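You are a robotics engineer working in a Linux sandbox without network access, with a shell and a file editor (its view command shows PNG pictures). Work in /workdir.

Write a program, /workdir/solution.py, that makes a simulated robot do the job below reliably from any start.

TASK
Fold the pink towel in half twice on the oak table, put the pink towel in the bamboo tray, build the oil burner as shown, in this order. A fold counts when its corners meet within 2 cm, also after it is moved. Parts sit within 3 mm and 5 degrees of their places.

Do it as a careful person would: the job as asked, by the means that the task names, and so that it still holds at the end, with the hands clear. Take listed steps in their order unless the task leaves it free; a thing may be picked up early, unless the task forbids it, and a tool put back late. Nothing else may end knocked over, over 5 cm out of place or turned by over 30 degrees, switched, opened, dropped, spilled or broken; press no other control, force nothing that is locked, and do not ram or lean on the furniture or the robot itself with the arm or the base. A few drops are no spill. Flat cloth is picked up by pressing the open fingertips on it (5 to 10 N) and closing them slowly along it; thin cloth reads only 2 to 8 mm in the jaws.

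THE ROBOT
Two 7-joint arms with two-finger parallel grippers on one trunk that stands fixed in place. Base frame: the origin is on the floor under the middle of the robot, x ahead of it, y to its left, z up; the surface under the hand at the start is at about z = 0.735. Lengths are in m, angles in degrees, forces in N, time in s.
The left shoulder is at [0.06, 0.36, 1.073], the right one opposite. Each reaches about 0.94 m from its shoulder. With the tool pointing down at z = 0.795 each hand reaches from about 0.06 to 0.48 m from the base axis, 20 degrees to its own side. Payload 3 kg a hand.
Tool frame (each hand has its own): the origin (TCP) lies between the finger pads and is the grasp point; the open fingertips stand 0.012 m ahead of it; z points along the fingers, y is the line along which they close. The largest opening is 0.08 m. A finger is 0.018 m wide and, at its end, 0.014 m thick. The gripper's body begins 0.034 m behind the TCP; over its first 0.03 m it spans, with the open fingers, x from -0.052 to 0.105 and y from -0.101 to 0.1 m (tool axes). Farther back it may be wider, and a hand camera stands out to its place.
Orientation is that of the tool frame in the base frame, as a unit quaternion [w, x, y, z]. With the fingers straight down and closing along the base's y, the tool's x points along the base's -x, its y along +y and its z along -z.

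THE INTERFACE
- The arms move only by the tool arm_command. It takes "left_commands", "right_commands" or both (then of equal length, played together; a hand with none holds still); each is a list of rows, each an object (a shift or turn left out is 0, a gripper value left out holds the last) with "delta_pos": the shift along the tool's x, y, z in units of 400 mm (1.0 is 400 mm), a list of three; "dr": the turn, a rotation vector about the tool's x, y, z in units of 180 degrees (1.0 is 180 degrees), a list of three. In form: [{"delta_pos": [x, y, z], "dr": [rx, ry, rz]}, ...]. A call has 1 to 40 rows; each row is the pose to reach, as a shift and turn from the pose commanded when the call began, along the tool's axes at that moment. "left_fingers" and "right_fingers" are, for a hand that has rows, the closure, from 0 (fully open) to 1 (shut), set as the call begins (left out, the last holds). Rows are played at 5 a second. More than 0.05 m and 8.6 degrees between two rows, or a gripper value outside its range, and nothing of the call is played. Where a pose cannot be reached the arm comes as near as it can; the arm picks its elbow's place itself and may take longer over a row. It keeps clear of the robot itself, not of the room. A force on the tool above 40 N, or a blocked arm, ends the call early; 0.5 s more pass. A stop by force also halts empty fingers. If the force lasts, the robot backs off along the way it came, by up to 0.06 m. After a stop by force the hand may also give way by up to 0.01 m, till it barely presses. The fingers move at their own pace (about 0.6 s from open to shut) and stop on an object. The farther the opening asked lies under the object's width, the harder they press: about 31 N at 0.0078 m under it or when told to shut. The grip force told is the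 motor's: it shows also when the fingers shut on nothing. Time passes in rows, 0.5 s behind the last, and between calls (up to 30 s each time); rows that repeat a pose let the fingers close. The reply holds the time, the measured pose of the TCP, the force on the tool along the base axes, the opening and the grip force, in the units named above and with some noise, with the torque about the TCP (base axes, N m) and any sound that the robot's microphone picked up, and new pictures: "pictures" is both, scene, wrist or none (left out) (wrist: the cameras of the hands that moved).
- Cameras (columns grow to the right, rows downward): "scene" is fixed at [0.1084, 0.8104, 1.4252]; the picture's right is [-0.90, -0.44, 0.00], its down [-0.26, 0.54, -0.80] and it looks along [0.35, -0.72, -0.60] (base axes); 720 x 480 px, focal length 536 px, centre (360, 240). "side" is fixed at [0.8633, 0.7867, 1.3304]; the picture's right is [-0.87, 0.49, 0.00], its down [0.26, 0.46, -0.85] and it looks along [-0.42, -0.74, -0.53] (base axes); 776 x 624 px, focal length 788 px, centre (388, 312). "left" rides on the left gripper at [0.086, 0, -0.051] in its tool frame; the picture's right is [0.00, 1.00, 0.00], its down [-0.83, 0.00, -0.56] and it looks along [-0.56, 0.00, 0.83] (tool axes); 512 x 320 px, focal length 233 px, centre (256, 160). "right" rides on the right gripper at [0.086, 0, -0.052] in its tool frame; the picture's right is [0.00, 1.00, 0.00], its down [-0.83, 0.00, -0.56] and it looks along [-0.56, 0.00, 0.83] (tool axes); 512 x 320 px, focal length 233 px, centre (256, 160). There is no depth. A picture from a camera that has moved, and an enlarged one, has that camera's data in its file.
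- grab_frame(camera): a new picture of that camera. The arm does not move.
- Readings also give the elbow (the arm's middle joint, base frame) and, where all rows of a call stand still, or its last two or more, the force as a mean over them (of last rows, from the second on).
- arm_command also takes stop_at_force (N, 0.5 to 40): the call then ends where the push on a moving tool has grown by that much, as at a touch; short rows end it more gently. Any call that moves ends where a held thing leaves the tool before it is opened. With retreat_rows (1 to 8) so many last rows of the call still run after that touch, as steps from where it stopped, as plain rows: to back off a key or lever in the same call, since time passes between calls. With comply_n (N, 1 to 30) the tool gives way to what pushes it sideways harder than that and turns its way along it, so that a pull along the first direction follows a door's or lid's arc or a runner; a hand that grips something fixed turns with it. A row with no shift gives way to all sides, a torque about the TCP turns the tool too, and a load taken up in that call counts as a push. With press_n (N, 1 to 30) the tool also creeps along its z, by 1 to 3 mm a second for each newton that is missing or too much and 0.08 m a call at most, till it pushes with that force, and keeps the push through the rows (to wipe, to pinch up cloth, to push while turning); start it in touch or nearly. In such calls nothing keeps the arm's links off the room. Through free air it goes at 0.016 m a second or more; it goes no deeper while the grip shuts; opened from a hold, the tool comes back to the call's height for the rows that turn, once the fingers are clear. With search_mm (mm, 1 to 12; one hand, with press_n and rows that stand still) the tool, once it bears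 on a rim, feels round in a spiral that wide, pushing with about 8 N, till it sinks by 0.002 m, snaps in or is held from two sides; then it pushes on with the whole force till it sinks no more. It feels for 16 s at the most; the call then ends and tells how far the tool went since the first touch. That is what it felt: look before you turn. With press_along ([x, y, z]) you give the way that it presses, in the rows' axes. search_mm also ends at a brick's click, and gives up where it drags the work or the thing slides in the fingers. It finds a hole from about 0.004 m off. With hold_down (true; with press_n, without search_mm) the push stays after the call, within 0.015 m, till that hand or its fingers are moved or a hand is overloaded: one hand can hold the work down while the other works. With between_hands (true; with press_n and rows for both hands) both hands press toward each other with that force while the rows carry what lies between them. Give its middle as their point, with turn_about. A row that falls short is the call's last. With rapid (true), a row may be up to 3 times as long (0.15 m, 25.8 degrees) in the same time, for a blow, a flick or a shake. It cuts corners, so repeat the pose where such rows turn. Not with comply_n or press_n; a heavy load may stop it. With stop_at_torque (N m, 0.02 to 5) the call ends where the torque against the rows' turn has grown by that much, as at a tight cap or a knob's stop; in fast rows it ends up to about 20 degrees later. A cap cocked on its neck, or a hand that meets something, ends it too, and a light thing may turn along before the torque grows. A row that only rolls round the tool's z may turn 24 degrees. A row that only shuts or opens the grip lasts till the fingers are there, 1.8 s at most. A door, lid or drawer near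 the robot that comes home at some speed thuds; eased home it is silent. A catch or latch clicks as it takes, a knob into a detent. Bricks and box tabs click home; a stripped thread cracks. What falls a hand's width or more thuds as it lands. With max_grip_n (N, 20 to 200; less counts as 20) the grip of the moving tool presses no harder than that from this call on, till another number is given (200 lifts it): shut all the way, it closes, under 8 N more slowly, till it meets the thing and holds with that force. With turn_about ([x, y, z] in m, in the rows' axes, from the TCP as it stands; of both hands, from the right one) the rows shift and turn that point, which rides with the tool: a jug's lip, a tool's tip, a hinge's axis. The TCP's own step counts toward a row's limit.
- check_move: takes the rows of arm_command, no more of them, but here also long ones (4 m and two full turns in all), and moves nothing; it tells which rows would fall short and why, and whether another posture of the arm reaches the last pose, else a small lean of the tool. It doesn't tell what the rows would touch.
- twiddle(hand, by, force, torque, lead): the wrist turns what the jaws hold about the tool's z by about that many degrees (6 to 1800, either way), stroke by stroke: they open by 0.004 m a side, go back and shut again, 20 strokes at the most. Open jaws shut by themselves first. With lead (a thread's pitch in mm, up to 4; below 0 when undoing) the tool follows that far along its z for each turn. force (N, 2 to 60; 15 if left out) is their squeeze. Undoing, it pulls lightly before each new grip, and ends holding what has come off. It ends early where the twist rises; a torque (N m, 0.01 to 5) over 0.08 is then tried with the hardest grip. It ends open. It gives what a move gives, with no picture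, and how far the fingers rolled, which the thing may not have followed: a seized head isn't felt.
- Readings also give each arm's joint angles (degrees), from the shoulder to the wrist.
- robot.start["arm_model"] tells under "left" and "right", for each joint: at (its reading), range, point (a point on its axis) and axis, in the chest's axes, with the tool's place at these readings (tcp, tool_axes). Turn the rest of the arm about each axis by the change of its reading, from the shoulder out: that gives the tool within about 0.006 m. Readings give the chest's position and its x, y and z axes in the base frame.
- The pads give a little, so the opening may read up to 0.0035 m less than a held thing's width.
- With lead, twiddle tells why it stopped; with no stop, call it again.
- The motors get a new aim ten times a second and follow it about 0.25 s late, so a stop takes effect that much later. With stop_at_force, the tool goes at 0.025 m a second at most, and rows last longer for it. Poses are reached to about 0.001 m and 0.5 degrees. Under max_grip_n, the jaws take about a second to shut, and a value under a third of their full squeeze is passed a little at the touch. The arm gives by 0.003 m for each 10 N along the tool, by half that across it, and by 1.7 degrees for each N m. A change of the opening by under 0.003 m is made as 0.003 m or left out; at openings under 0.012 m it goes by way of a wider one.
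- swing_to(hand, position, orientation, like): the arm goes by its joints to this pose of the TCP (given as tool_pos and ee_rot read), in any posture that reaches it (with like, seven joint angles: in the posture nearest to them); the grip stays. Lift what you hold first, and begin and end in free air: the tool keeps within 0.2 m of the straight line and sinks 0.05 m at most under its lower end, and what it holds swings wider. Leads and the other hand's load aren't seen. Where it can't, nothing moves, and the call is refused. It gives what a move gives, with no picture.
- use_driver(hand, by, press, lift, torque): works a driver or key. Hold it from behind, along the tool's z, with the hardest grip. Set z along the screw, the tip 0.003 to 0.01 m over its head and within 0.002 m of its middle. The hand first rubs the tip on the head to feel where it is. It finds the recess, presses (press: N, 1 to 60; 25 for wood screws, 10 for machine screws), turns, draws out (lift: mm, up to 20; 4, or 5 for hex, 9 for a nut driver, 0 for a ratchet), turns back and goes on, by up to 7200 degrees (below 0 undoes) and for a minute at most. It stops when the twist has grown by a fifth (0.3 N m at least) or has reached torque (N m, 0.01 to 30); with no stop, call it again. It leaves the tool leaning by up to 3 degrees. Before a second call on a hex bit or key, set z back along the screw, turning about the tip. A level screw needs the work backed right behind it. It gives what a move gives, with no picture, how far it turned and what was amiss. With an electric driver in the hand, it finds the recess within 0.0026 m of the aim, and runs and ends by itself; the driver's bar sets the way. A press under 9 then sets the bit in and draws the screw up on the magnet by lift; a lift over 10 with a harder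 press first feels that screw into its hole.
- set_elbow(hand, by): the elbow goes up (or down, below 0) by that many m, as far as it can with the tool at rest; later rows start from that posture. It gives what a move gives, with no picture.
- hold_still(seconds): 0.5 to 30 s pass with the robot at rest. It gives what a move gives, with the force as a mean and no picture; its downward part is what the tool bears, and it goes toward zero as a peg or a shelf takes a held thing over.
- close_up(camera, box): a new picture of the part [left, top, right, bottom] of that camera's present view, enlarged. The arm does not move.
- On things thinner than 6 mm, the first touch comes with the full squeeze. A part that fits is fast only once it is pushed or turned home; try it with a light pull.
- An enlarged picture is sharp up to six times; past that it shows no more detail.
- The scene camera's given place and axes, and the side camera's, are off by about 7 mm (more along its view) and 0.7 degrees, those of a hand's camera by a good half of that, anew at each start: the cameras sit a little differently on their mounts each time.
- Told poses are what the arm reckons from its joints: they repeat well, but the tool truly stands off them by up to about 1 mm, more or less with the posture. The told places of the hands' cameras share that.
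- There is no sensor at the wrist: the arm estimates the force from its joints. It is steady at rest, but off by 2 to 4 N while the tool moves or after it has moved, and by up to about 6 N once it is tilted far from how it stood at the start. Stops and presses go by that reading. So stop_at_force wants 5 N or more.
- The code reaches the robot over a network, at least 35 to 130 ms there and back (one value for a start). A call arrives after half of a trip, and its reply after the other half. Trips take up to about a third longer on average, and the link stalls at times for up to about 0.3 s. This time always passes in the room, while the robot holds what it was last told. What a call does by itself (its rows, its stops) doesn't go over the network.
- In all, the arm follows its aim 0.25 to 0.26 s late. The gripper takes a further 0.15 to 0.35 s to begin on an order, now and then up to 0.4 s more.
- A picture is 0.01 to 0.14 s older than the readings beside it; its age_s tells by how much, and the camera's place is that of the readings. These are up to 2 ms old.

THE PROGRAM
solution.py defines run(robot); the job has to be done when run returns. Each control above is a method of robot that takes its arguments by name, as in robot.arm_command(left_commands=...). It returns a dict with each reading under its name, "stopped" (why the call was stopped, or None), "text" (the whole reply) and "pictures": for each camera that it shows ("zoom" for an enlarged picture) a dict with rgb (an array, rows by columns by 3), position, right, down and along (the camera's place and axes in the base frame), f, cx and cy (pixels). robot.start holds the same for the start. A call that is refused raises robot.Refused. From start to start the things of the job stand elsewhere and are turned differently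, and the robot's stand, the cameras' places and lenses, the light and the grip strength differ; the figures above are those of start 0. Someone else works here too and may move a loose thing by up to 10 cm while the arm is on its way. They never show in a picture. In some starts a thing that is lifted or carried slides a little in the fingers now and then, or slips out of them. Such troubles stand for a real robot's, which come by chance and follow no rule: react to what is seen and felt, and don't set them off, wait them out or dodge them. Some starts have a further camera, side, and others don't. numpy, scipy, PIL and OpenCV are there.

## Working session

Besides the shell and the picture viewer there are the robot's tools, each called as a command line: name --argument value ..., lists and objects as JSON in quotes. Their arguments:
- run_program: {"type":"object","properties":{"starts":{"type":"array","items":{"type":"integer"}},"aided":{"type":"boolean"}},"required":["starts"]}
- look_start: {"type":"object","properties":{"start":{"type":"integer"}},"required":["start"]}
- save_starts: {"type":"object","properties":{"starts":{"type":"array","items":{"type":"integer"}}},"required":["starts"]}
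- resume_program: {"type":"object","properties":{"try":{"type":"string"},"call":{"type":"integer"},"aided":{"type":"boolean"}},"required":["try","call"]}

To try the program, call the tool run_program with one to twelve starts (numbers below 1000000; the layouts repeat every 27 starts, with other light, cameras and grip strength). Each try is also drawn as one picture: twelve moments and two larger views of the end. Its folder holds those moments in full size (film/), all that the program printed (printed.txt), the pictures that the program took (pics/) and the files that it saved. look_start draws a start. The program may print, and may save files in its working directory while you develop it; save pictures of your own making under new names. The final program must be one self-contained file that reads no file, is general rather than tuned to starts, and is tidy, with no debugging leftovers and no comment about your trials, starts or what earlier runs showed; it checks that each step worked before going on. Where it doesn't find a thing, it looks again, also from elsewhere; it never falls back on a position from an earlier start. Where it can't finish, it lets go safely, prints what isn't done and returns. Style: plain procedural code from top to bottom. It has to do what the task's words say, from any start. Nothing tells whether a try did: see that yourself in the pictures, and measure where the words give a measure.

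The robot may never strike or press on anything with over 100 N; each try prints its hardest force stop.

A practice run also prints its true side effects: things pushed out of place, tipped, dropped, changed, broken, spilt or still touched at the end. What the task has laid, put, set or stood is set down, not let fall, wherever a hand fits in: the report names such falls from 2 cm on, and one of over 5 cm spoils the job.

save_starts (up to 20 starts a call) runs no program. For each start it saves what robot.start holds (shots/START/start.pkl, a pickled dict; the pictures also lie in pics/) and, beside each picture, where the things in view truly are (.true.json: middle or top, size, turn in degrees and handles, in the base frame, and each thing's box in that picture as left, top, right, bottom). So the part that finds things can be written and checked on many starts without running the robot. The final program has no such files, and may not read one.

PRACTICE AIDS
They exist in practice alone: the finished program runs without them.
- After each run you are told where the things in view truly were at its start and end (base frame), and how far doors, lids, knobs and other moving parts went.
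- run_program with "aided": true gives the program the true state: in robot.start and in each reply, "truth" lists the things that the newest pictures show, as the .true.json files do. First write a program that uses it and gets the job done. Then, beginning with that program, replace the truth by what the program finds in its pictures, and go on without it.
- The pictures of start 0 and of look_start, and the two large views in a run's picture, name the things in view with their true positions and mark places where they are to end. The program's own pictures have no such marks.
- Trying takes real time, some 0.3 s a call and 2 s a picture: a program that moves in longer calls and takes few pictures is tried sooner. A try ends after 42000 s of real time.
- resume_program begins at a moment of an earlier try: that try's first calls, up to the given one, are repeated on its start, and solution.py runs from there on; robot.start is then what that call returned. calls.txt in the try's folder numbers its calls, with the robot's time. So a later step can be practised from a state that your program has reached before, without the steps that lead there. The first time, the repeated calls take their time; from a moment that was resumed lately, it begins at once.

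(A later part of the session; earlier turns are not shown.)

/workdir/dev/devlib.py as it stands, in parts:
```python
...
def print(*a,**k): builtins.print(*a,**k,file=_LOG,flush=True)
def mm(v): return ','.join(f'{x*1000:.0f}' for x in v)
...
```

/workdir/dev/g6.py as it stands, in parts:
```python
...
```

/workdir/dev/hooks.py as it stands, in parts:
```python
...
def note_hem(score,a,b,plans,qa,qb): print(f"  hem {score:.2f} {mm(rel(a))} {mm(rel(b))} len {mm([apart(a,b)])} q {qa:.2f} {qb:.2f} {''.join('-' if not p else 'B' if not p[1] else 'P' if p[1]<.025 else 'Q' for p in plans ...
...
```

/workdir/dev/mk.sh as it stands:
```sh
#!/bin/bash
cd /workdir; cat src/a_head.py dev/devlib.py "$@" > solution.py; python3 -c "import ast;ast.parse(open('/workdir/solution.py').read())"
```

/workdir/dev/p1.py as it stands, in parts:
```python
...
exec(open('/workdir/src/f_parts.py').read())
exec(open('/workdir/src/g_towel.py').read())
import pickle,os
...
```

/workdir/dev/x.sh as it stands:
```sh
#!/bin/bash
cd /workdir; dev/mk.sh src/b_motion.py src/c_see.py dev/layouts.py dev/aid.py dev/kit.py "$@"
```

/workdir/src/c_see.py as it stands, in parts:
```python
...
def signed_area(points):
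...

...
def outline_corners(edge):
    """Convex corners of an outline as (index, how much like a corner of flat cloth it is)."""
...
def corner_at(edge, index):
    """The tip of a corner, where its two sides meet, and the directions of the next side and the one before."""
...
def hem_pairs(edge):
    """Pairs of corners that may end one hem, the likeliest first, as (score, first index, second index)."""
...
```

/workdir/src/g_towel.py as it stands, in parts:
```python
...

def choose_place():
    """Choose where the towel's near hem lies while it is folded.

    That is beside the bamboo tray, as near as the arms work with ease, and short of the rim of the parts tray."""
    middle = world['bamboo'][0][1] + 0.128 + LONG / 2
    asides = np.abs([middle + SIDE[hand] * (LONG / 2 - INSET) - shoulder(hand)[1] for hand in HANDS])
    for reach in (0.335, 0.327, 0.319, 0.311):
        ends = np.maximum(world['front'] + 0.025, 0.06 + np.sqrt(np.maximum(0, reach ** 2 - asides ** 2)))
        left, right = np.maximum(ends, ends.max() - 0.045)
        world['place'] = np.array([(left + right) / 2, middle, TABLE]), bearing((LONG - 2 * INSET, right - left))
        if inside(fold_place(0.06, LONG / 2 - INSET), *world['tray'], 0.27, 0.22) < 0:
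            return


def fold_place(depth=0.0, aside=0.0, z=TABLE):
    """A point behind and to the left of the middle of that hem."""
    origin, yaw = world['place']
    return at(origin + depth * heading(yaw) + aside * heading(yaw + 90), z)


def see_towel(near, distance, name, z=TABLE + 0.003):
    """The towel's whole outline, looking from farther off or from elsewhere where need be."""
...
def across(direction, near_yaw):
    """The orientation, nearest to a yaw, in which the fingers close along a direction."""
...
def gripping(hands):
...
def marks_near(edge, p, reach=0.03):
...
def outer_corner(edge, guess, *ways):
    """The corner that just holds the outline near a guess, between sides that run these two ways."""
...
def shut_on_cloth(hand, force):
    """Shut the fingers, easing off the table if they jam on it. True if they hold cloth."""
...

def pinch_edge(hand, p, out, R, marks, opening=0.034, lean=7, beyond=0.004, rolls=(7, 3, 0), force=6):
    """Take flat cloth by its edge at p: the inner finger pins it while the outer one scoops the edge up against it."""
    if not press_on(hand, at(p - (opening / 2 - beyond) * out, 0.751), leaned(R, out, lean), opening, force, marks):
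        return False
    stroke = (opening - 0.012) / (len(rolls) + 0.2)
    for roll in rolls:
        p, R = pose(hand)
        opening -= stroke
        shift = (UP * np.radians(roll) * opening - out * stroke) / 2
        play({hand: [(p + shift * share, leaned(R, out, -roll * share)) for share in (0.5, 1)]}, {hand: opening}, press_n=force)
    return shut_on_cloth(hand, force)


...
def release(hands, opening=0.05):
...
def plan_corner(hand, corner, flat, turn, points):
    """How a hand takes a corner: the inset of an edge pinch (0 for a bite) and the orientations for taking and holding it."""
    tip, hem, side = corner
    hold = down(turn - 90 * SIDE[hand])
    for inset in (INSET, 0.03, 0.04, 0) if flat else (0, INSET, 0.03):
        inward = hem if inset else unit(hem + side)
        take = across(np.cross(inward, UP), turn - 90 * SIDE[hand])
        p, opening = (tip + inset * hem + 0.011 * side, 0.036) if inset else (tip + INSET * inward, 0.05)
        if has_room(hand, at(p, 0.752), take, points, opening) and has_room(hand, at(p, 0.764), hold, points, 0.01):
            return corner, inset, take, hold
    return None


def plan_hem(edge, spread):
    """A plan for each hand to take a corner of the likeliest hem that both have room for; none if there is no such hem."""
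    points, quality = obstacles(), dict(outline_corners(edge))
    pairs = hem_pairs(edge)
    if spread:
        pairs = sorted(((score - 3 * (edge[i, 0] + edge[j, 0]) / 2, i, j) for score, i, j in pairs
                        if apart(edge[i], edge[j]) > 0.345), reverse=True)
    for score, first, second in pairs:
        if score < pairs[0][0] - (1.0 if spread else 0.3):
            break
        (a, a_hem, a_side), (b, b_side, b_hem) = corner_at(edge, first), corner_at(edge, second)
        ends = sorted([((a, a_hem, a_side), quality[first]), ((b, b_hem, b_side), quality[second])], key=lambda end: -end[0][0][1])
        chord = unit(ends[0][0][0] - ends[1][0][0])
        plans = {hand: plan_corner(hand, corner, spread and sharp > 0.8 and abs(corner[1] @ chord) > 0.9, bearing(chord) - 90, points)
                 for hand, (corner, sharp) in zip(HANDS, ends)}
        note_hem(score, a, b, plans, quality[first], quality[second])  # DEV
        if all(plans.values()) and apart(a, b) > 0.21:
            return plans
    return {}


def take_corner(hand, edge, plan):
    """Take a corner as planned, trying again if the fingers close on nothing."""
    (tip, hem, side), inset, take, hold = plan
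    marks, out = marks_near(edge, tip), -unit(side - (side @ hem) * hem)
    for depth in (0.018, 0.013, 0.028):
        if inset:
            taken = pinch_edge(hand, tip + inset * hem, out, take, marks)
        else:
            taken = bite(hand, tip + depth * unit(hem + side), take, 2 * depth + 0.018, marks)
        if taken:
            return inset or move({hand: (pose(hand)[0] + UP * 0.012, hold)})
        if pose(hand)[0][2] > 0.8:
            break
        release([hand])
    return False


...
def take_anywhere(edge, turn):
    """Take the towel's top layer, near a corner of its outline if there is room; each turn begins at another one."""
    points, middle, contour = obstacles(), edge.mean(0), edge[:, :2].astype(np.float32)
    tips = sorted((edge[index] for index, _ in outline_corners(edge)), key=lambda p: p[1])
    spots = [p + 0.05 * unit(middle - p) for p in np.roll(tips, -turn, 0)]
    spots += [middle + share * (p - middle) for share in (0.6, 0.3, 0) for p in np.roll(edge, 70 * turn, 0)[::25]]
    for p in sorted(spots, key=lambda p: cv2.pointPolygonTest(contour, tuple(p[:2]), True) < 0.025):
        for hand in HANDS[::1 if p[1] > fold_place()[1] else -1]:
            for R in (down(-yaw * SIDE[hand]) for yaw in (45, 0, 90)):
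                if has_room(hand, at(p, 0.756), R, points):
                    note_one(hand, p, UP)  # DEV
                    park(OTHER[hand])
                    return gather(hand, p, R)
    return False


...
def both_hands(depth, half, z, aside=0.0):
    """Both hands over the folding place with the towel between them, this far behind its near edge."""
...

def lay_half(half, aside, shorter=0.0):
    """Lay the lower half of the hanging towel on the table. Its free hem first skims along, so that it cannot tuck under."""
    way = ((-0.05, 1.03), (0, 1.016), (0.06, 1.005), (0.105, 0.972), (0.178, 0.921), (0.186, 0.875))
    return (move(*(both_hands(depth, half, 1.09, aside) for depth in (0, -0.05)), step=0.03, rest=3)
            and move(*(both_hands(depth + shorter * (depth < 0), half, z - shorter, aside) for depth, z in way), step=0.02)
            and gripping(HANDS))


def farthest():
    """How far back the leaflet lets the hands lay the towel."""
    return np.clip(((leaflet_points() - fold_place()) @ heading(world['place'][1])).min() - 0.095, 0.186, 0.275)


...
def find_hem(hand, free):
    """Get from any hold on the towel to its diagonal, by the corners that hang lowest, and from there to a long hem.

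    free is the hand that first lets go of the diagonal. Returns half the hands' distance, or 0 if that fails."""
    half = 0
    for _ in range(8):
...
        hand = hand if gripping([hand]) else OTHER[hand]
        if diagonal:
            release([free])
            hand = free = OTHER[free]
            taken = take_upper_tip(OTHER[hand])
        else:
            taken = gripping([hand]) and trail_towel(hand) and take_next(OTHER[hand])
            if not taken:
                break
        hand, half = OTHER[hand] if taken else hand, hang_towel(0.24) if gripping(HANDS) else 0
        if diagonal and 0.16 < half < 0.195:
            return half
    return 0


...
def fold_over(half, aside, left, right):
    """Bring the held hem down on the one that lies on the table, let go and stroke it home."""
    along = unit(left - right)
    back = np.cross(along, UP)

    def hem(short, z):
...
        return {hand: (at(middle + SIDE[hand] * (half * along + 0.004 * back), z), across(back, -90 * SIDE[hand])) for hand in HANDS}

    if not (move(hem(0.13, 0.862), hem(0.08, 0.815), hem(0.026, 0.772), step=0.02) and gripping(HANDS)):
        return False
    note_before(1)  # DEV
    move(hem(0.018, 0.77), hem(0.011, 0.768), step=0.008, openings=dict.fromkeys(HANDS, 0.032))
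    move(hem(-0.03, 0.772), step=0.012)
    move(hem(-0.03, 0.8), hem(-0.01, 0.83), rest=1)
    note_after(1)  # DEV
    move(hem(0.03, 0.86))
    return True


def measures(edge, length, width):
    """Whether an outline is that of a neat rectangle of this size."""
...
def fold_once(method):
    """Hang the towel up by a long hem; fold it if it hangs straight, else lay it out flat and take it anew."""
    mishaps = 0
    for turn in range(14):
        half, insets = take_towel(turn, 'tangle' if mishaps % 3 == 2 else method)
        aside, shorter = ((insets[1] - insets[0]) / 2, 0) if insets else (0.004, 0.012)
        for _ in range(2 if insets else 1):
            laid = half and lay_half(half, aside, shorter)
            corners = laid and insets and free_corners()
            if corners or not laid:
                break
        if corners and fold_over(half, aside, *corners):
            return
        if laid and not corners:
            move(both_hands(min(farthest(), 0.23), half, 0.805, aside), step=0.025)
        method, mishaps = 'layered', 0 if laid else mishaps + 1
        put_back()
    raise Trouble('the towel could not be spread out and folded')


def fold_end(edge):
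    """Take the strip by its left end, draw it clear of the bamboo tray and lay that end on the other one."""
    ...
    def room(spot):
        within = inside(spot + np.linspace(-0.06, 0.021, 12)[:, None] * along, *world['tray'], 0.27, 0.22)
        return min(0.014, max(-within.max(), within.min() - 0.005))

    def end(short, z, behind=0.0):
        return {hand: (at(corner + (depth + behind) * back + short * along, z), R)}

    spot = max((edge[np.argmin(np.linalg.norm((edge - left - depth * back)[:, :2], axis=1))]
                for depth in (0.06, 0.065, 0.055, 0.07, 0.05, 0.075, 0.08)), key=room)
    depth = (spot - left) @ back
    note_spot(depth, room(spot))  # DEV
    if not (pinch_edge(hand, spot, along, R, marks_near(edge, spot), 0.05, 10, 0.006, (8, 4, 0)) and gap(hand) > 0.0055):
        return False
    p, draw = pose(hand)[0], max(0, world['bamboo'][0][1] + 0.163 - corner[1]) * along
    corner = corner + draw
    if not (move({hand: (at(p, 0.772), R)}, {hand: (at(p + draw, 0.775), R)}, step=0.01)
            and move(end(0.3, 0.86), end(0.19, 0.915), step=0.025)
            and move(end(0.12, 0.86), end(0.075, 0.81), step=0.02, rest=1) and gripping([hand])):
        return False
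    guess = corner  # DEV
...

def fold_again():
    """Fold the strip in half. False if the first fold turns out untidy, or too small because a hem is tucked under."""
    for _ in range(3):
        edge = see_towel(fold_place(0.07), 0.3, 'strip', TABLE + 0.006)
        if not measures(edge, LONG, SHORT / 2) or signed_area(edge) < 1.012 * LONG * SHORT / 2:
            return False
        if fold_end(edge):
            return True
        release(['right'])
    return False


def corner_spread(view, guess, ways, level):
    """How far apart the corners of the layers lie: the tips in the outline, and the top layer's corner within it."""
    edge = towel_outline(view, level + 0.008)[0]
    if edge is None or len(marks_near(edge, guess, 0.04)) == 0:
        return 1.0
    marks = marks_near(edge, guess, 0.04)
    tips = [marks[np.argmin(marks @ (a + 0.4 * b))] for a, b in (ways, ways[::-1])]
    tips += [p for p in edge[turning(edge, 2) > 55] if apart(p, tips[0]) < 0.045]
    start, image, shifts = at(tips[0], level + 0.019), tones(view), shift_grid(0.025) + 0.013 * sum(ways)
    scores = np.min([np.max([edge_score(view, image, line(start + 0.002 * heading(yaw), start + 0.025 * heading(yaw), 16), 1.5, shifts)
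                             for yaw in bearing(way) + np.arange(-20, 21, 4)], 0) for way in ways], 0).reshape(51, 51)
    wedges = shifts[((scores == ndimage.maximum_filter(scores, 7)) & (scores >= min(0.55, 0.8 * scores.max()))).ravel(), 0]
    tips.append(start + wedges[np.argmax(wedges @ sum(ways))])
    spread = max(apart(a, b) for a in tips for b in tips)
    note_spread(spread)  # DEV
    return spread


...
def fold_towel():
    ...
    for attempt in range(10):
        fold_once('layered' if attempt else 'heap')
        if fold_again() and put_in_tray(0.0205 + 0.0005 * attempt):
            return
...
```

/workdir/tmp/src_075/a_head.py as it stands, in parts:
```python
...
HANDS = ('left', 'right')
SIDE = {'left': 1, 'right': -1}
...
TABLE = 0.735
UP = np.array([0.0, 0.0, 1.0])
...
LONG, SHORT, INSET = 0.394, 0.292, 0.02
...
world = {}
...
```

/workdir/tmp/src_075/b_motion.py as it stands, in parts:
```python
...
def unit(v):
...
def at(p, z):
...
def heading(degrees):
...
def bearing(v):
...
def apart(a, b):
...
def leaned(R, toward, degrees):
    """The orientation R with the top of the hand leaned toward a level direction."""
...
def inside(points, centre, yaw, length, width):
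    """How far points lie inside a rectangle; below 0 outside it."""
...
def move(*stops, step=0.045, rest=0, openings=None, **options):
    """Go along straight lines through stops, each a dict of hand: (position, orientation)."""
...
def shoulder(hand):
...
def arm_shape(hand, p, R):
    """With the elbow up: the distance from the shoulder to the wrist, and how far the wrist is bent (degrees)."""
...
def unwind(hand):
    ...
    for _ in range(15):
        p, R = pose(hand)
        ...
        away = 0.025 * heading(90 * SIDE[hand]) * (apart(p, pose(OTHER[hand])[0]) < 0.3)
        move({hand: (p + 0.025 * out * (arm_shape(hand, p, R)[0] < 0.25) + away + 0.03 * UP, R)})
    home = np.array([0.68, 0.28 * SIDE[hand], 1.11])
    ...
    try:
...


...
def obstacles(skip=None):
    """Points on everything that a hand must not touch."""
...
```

```bash
cd /workdir && python3 - <<'E'
f='src/g_towel.py'; s=open(f).read()
def rep(a,b):
    global s
    assert s.count(a)==1,(s.count(a),a); s=s.replace(a,b)
a=s.index('def choose_place'); b=s.index('def fold_place')
s=s[:a]+'''def choose_place():
    """Choose where the towel's near hem lies while it is folded: beside the bamboo tray, as near as the arms work with ease.

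    Its left end comes a little nearer still if that keeps the fingers off the rim of the parts tray."""
    middle = world['bamboo'][0][1] + 0.128 + LONG / 2
    asides = np.abs([middle + SIDE[hand] * (LONG / 2 - INSET) - shoulder(hand)[1] for hand in HANDS])
    ends = np.maximum(world['front'] + 0.025, 0.06 + np.sqrt(np.maximum(0, 0.335 ** 2 - asides ** 2)))
    left, right = np.maximum(ends, ends.max() - 0.045)
    left = next((x for x in left - np.arange(0, 0.025, 0.004)
                 if inside((x + 0.062, middle + LONG / 2 + 0.02), *world['tray'], 0.27, 0.22) < 0), left)
    world['place'] = np.array([(left + right) / 2, middle, TABLE]), bearing((LONG - 2 * INSET, right - left))


'''+s[b:]
rep("opening=0.034, lean=7, beyond=0.004, rolls=(7, 3, 0), force=6):","opening, lean, rolls):")
rep("(opening / 2 - beyond) * out, 0.751), leaned(R, out, lean), opening, force, marks)","(opening / 2 - 0.01) * out, 0.751), leaned(R, out, lean), opening, 8, marks)")
rep("{hand: opening}, press_n=force)\n    return shut_on_cloth(hand, force)","{hand: opening}, press_n=8)\n    return shut_on_cloth(hand, 8)")
rep("pinch_edge(hand, tip + inset * hem, out, take, marks)","pinch_edge(hand, tip + inset * hem, out, take, marks, 0.04, 7, (0, 9, 8, 4))")
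rep("(tip + inset * hem + 0.011 * side, 0.036) if inset","(tip + inset * hem + 0.01 * side, 0.04) if inset")
rep("marks_near(edge, spot), 0.05, 10, 0.006, (8, 4, 0))","marks_near(edge, spot), 0.054, 10, (0, 8, 6, 2))")
rep("for depth in (0.06, 0.065, 0.055, 0.07, 0.05, 0.075, 0.08))","for depth in (0.06, 0.065, 0.055, 0.07, 0.05, 0.075, 0.08, 0.045))")
a=s.index('def plan_hem'); b=s.index('def take_corner')
s=s[:a]+'''def plan_hem(edge, spread):
    """A plan for each hand to take a corner of the likeliest hem that both have room for; none if there is no such hem."""
    points, pairs = obstacles(), hem_pairs(edge)
    if spread:
        pairs = sorted(((score - 3 * (edge[i, 0] + edge[j, 0]) / 2, i, j) for score, i, j in pairs
                        if apart(edge[i], edge[j]) > 0.345), reverse=True)
    for score, first, second in pairs:
        if score < pairs[0][0] - (1.0 if spread else 0.3):
            break
        (a, a_hem, a_side), (b, b_side, b_hem) = corner_at(edge, first), corner_at(edge, second)
        corners = sorted([(a, a_hem, a_side), (b, b_hem, b_side)], key=lambda corner: -corner[0][1])
        chord, plans = unit(corners[0][0] - corners[1][0]), {}
        for hand, (tip, hem, side) in zip(HANDS, corners):
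            flat = spread and apart(a, b) > 0.38 and abs(hem @ chord) > 0.94 and abs(hem @ side) < 0.28
            plans[hand] = plan_corner(hand, (tip, hem, side), flat, bearing(chord) - 90, points)
        note_hem(score, a, b, plans, 0, 0)  # DEV
        if all(plans.values()) and apart(a, b) > 0.21:
            return plans
    return {}


'''+s[b:]
rep('''each turn begins at another one."""''','''each turn begins at another one.

    The first is the one where the layers of a folded towel end."""''')
rep("    tips = sorted((edge[index] for index, _ in outline_corners(edge)), key=lambda p: p[1])\n",
"    inward = heading(135 if inside(middle, *world['bamboo'], 0.284, 0.23) > 0 else 45)\n    tips = sorted((edge[index] for index, _ in outline_corners(edge)), key=lambda p: p @ inward)\n")
a=s.index('def lay_half'); b=s.index('def farthest')
s=s[:a]+'''def lay_half(half, aside, shorter=0.0, behind=0.0):
    """Lay the lower half of the hanging towel on the table, with its free edge this far behind the place's near edge.

    That edge first skims along, so that it cannot tuck under. shorter is by how much less than its width the towel hangs."""
    way = ((-0.05, 1.03), (0, 1.016), (0.06 + behind, 1.005), (0.105 + behind, 0.972), (0.178 + behind, 0.921), (0.186 + behind, 0.875))
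    return (move(*(both_hands(depth, half, 1.09, aside) for depth in (0, -0.05)), step=0.03, rest=3)
            and move(*(both_hands(depth + shorter * (depth <= 0) / 2, half, z - shorter, aside) for depth, z in way), step=0.02)
            and gripping(HANDS))


'''+s[b:]
rep("        diagonal = half > 0.205 and lay_half(half, -0.02, 0.04) and move(both_hands(farthest(), half, 0.82, -0.02), step=0.025)\n",
"        diagonal = (half > 0.205 and lay_half(half, -0.02, 0.045, farthest() - 0.21)\n                    and move(both_hands(farthest(), half, 0.82, -0.02), step=0.025))\n")
rep('''    def hem(short, z):
        middle = (left + right) / 2 + (aside - 0.0125) * along + (short - 0.001) * back
        return {hand: (at(middle + SIDE[hand] * (half * along + 0.004 * back), z), across(back, -90 * SIDE[hand])) for hand in HANDS}
''','''    def hem(short, z, lean=0):
        middle = at((left + right) / 2, z) + (aside - 0.0125) * along + (short - 0.001) * back
        return {hand: (middle + SIDE[hand] * (half * along + 0.004 * back), leaned(across(back, -90 * SIDE[hand]), back, lean))
                for hand in HANDS}
''')
rep("move(hem(-0.03, 0.8), hem(-0.01, 0.83), rest=1)","move(hem(-0.03, 0.8, 7), hem(-0.01, 0.83, 7), rest=1)")
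rep('''else lay it out flat and take it anew."""''','''else lay it out flat and take it anew.

    Returns where the right corner of the lower half was seen."""''')
rep("        if corners and fold_over(half, aside, *corners):\n            return\n","        if corners and fold_over(half, aside, *corners):\n            return corners[1]\n")
a=s.index('def fold_again'); b=s.index('def corner_spread')
s=s[:a]+'''def fold_again(below):
    """Fold the strip in half. False if the first fold turns out untidy: askew, tucked under, or hiding the corner below."""
    back = heading(world['place'][1])
    for _ in range(3):
        edge = see_towel(fold_place(0.07), 0.3, 'strip', TABLE + 0.006)
        overhang = (below - outer_corner(edge, below, back)) @ back
        if not measures(edge, LONG, SHORT / 2) or signed_area(edge) < 1.012 * LONG * SHORT / 2 or overhang > 0.018:
            return False
        if fold_end(edge):
            return True
        release(['right'])
    return False


'''+s[b:]
rep('''        fold_once('layered' if attempt else 'heap')
        if fold_again() and''','''        corner = fold_once('layered' if attempt else 'heap')
        if fold_again(corner) and''')
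open(f,'w').write(s)
f='src/b_motion.py'; s=open(f).read()
rep("(p + 0.025 * out * (arm_shape(hand, p, R)[0] < 0.25) + away + 0.03 * UP, R)","(p + away + 0.03 * (out if arm_shape(hand, p, R)[0] < 0.25 and p[2] > 0.77 else UP), R)")
open(f,'w').write(s)
E
python3 dev/p1.py | awk '$1==14 || $1==9 || $1==12 || $1==22 || $1==5 || $1==18 || $1==4'; python3 dev/g6.py '076_start95' 2>&1 | cut -c1-600 | head; python3 dev/g6.py '076_start6[068]' 2>&1 | cut -c1-500 | head -12; python3 - <<'E'
exec(open('/workdir/dev/p1.py').read().split("if __name__")[0])
for n in sorted(W):
    world.clear(); world.update(W[n]); choose_place()
    print(n,mm([min(arm_shape(h,*both_hands(d,half,z,a)[h])[0] for h in HANDS) for d,half,z,a in((-.05,.185,1.09,0),(-.05,.185,1.03,0),(-.044,.18,1.018,.004),(-.05,.24,1.09,-.02),(-.0275,.24,.985,-.02),(-.045,.24,1.024,-.02))]),end=' | ')
E
```

```text
 4 PPPPPP|PPPPPPPPPPPPPPPPPPPPP  PPPPPP|PPPPPPPPPPPPPPPPPPPPP   469,-107 0 front 444 far 275 tray 301,171 45,254
 5 PPPPPP|PPPPPPPQQQQQQQQQQQQQQ  PPPPPP|PPPPPPPPPPPPPPPPPPPPP   379,-109 3 front 346 far 275 tray 328,121 67,189
 9 PPPPPP|PPPPPPPPB------------  PPPPPP|PPPPPPPPPPPPPPPPPPPPP   364,-109 7 front 296 far 241 tray 349,121 82,165
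12 --BPPP|PPPPPPPPPPPPPQQQQQQQQ  PPPPPP|PPPPPPPPPPPPPPPPPPPPP   411,-61 3 front 394 far 257 tray 326,145 61,194
14 --QQPP|PPPPQ-------------BPP  PPPPPP|PPPPPPPPPPPPPPPPPPPPP   332,43 -3 front 298 far 275 tray 69,136 338,158
18 PPPPPP|PPPPPPPPPPPPPPPPPPPPP  PPPPPP|PPPPPPPPPPPPPPPPPPPPP   349,-59 7 front 246 far 202 tray 228,204 -40,238
22 --BPPP|PPPPPQQQQQQQQQQQQQQQQ  PPPPPP|PPPPPPPPPPPPPPPPPPPPP   463,-111 3 front 446 far 275 tray 68,185 338,192
076_start95 bambootray 10mm @142-152; burnerbase 4mm @163-170; unlitteal 7mm @163-170; partstray 6mm @163-170; unlitteal 4mm @719-726; partstray 6mm @834-847; burnerbase 7mm @847-870; unlitteal 6mm @847-870; partstray 5mm @847-870; burnerbase 16mm @870-888; unlitteal 15mm @870-888; partstray 17mm @870-888
076_start60 
076_start66 oilbott 4mm @315-326; oilbott 5mm @328-339; partstray 5mm @328-339; burnerbase 10mm @431-443; oilbott 8mm @431-443; partstray 12mm @431-443
076_start68 burnerbase 7mm @420-432; unlitteal 7mm @420-432; partstray 8mm @420-432
1 300,259,258,280,223,234 | 2 298,256,254,295,245,253 | 3 367,334,336,355,321,322 | 4 357,322,323,352,317,318 | 5 298,256,254,295,246,253 | 6 298,256,254,295,246,253 | 8 298,256,255,291,240,248 | 9 298,256,254,300,252,259 | 10 314,275,276,292,240,249 | 11 298,256,254,300,252,259 | 12 329,292,292,319,276,281 | 13 356,322,323,352,317,318 | 14 285,241,238,277,219,230 | 15 331,293,294,318,275,279 | 16 298,256,254,295,245,253 | 17 298,256,254,295,245,253 | 18 298,256,255,291,240,248 | 20 298,256,254,295,246,253 | 22 358,323,324,356,322,323 | 23 298,256,255,294,244,252 | 25 300,259,258,280,223,234 | 26 331,293,294,318,275,279 | 
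```

```bash
cd /workdir && ls && ls src dev && wc src/* && cat dev/full.sh dev/hooks.py dev/final.py
```

```text
dev
pics
runs
shots
solution.py
src
start0
tmp
dev:
aid.py
b1.py
c0.py
c1.py
calls.py
col.py
crop.py
devlib.py
e1.py
e10.py
e11.py
e12.py
e13.py
e14.py
e2.py
e3.py
e4.py
e5.py
e6.py
e7.py
e8.py
e9.py
f1.py
f2.py
f3.py
f4.py
f5.py
final.py
free.py
full.sh
g1.py
g10.py
g11.py
g2.py
g3.py
g4.py
g5.py
g6.py
g7.py
g8.py
g9.py
h2.py
heaps.py
hooks.py
k1.py
kit.py
lay.py
layouts.py
lg.sh
lib0.py
loop.py
m1.py
m10.py
m2.py
m3.py
m4.py
m5.py
m6.py
m7.py
m8.py
m9.py
mk.sh
mont.py
n1.py
nob.py
off.py
p1.py
p10.py
p11.py
p12.py
p13.py
p14.py
p2.py
p3.py
p4.py
p5.py
p6.py
p7.py
p8.py
p9.py
pk.py
q1.py
q2.py
q3.py
res.py
room.py
shear.py
show.py
st.py
sum.sh
t1.py
t10.py
t2.py
t3.py
t4.py
t5.py
t6.py
t7.py
t8.py
t9.py
tab.py
tl.py
ts.sh
tt.py
x.sh
x1.py
x10.py
x11.py
x12.py
x2.py
x3.py
x4.py
x5.py
x6.py
x7.py
x8.py
x9.py
y1.py
z1.py
z2.py
z3.py
z4.py
z5.py
z6.py

src:
a_head.py
b_motion.py
c_see.py
d_fit.py
e_survey.py
f_parts.py
g_towel.py
h_main.py
   38   182  1255 src/a_head.py
  312  1726 13250 src/b_motion.py
  152   942  7297 src/c_see.py
  202  1206  9493 src/d_fit.py
  137   809  6718 src/e_survey.py
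  214  1295  9775 src/f_parts.py
  544  3652 26808 src/g_towel.py
   27   100   929 src/h_main.py
 1626  9912 75525 total
#!/bin/bash
cd /workdir; dev/mk.sh src/[b-h]_*.py dev/layouts.py dev/hooks.py "$@"
PICS=[]
def keep(name,hand,view):
    r=state.get('last',{}); v=dict(view,hand=hand); v['png']=cv2.imencode('.png',v.pop('rgb'))[1].tobytes()
    PICS.append((name,v,r.get('truth'),{k:x for k,x in state['now'].items() if k not in('pictures','truth','text','arm_model')},dict(state.get('lay',{}),call=state.get('calls'),world={k:x for k,x in copy.deepcopy(world).items() if k!='heap'})))
    if name in('spread','strip','packet','tray','half','top'):
        t=truth('pink towel')
        if t:
            c=np.array(t[0]['own_corners']); state['c']=c
            if name=='strip':
                l=np.argsort(c[:,1]); r=sorted(l[:2],key=lambda k:c[k,2]); l=sorted(l[2:],key=lambda k:-c[k,2]); state['roles']=o=r+l; q=np.array([rel(p) for p in c])
                print(f"@{state['calls']} STRIP L {mm(q[o[2]]-q[o[3]])} R {mm(q[o[1]]-q[o[0]])}")
            elif name in('packet','tray'):
                o=state.get('roles',np.argsort(c[:,2])); off=(t[0]['centre']-world['bamboo'][0])[:2]; tr=abs(off[1])<.1
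                q=np.array([(p[1],-p[0]) if tr else rel(p) for p in c])[o]
                print(f"@{state['calls']} {'TRAY' if tr else 'PACKET'} spread {mm([max(apart(p,q) for p in c for q in c)])} z{mm([np.ptp(c[:,2])])}:",' '.join(mm(p-q[0]) for p in q[1:]),'| at',mm(off))
            elif name=='spread': print(f"@{state['calls']} t={state['now']['t']} spread: open {t[0]['lies_open']}",' '.join(mm(rel(p)) for p in c))
def dump(): pickle.dump(PICS,open('pics.pkl','wb'))
def truth(name=None): return [x for x in state.get('last',{}).get('truth') or [] if name in (None,x['name'])]
_call=call
def call(name,**a):
    state['calls']=state.get('calls',0)+1; r=_call(name,**a)
    if r.get('pictures'): state['last']=r
    return r
def lay(name): return [t for t in LAYOUTS[state['lay']['n']] if t['name']==name]
def guess_layout(T):
    return min(LAYOUTS,key=lambda s:sum(min([apart(t.get('centre',t.get('top')),u.get('centre',u.get('top'))) for u in LAYOUTS[s] if u['name']==t['name']] or [0]) for t in T))
def note_survey(*sc):
    o=f'survey {np.round(sc,2)}'
    if 'lay' in state:
        b=lay('bamboo tray')[0]; b=np.array(b.get('top') or b['centre']); o+=f" layout {state['lay']['n']} table {mm([world['front']-b[0]+.2,world['middle']-b[1]-.345])} bamboo {mm((world['bamboo'][0]-b)[:2])}"
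        for t in lay('oil burner leaflet'): o+=f" leaflet {mm((world['leaflet'][0]-t['centre']+.0965*heading(t['yaw']+90))[:2])}"
    print(o)
def note_parts(sc): print(f"@{state['calls']} parts",np.round(sc,2))
def near_true(kind,p):
    c=[t for t in truth() if KIND.get(t['name'])==kind]
    return min(c,key=lambda t:apart(t['centre'],p)) if c else None
def note_fit(tag,kind,foot,score,seat=None):
    t=near_true(kind,foot); e=apart(foot,t['centre']) if t else 0
    if seat is not None:
        B=truth('burner base'); o=''
        if t and B: o=f" true: tilt {t['tilt']} foot {t['foot_top_z'][0]} r {mm([apart(t['centre'],B[0]['centre'])])}"
        print(f"  {kind} seat off {mm1([apart(foot,seat)])} q {score:.2f}"+o)
    elif score<.5 or e>.0025: print(f"  {tag} {kind} q {score:.2f} err {mm1([e])}",t and t['tilt'])
def note_plan(part,plan): print(f"@{state['calls']} {part['kind']} {plan[0][0]} yaws {yaw_of(plan[0],plan[1]):.0f},{yaw_of(plan[0],plan[2]):.0f} pitch {np.degrees(np.arcsin(plan[1][2,0])):.0f}",end=' ')
def note_depth(hand,p): print('dz',mm1([pose(hand)[0][2]-p[2]]),end=' ')
def note_base(c,yaw,score):
    B=truth('burner base'); print(f"[base {score:.2f} {mm1([apart(c,B[0]['centre'])]) if B else ''}]",end='')
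def note_grip(tag,h): print(f"  @{state['calls']} taut {mm([apart(pose('left')[0],pose('right')[0])])} gaps {mm1([gap(h) for h in HANDS])}" if tag=='taut' else f"@{state['calls']} {tag} gap {mm1([gap(h)])} z {mm(pose(h)[0][2:])}")
def note_shift(h,s,m): print(f"  {h[0]} shift {mm(s[:2])} ({mm1([np.median(m)])})",end=' ')
def note_hem(score,a,b,plans,qa,qb): print(f"  hem {score:.2f} {mm(rel(a))} {mm(rel(b))} len {mm([apart(a,b)])} q {qa:.2f} {qb:.2f} {''.join('-' if not p else 'B' if not p[1] else 'P' if p[1]<.025 else 'Q' for p in plans.values())}")
def note_one(h,tip,inward):
    t=truth('pink towel'); print(f"  @{state['calls']} one {h[0]} {mm(rel(tip))} dir {bearing(inward):.0f}",t and 'true '+mm([min(apart(tip,c) for c in t[0]['own_corners'])]))
def note_half(cs):
    c=state.get('c'); print('  half',[None if k is None else mm(rel(k[0]))+('' if c is None else ' err '+mm((k[0]-min(c,key=lambda p:np.linalg.norm(p-k[0])))[:2])) for k in cs])
def note_tips(h,l,r,a,b):
    t=truth('pink towel'); z=t and [min(t[0]['own_corners'],key=lambda c:apart(c,p)) for p in(a,b)]
    print(f'  tips {h[0]}:{l:.2f},{r:.2f}',z and mm([apart(z[0],a),apart(z[1],b)]))
def note_miss(ends): print(f"  @{state['calls']} MISS {miss(ends):.1f}",*(mm(pose(h)[0]-e[0]) for h,e in ends.items()))
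def note_before(k):
    for h in HANDS[k-1:]: snap(h,'before%d'%k)
    t=truth('pink towel')
    if t:
        c=np.array(t[0]['own_corners']); q=np.array([rel(p) for p in c])
        if k==1:
            l=np.argsort(c[:,1]); o=sorted(l[:2],key=lambda k:c[k,2])+sorted(l[2:],key=lambda k:-c[k,2])
            print(f"@{state['calls']} BEFORE L {mm(q[o[2]]-q[o[3]])},{mm([c[o[2],2]-TABLE])} R {mm(q[o[1]]-q[o[0]])},{mm([c[o[1],2]-TABLE])}")
        else:
            o=state['roles']; print(f"@{state['calls']} BEFORE",*(f'{mm(q[j]-q[o[0]])},{mm([c[j,2]-TABLE])}' for j in o[1:]),'hand',mm(np.array(rel(pose('right')[0]))-q[o[0]]))
def note_after(k):
    for h in HANDS[k>1:]: snap(h,'after%d'%k)
def note_box(sides,fill): print(f'  box {mm(sides)} fill {fill:.2f}')
def note_spot(d,r): print(f'  spot D {mm([d])} room {mm([r])}',end='')
def note_top(s,c):
    t=truth('pink towel'); o=''
    if t and 'roles' in state: b=np.array(rel(t[0]['own_corners'][state['roles'][0]])); o=f" ref-BR {mm(rel(s)-b)} BR {mm(b)}"
    print('  top',mm(np.subtract(rel(s),rel(c)))+o)
def note_joints(t,h,over=0):
    j=state['now'][h+'_joint angles']
    if abs(j[4])>=over: print(f"  {t} {h[0]} {np.round(j).astype(int).tolist()}",end='\n' if 'to' in t else ' ')
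def rel(p): o,y=world['place']; return [(np.array(p)-o)@heading(y),(np.array(p)-o)@heading(y+90)]
def note_spread(x):
    t=truth('pink towel'); c=t and t[0]['own_corners']; print('  est',mm([x]),'true',c and mm([max(apart(p,q) for p in c for q in c)]))
def note_bamboo(c,yaw,q): print(f"  bamboo {mm((c-world['bamboo'][0])[:2])} {yaw-world['bamboo'][1]:.0f} q {q:.2f}")
_shut=shut_on_cloth
def shut_on_cloth(h,f):
    r=_shut(h,f); note_grip({'bite':'bite','pinch_edge':'edge','gather':'gather'}[__import__('sys')._getframe(1).f_code.co_name],h); return r
CAP=1900
OP2=.05
def experiment(*a): return False
class Cap(Exception): pass
_snap=snap
def snap(h,name=''):
    if state['now']['t']>CAP and name in('spread','tip','base','parts','strip'): raise Cap()
    return _snap(h,name)
_run=run
def run(robot):
    if robot.start.get('truth'): state['lay']={'n':guess_layout(robot.start['truth'])}
    try: _run(robot)
    except Cap: print('NOTE cap')
    except Exception: print(traceback.format_exc())
    finally: print('END t',state['now']['t'],'calls',state.get('calls')); dump()
# build the final solution.py from src
import re,glob,ast
s=''.join(open(f).read() for f in sorted(glob.glob('/workdir/src/[a-h]_*.py')))
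s=''.join(l for l in s.splitlines(True) if not l.rstrip().endswith('# DEV'))
s=s.replace("def snap(hand, name=''):","def snap(hand):").replace("distance, name='', ","distance, ").replace("distance, name, ","distance, ").replace("snap(hand, name)","snap(hand)")
s=re.sub(r"(snap\((?:hand|'left'|'right')), '[a-z ]+'(?: \+ kind)?\)",r"\1)",s)
s=re.sub(r", '(?:spread|heap|strip|packet|tip|tips|base|bamboo)'(?=[,)])",lambda m:m[0],s)
s=re.sub(r"((?:look_at|see_towel)\(.*?, 0\.\d+), '[a-z]+'",r"\1",s)
s=re.sub(r"\n{4,}","\n\n\n",s).rstrip()+'\n'
ast.parse(s); open('/workdir/tmp/final.py','w').write(s); print(s.count('\n'),'lines')
```

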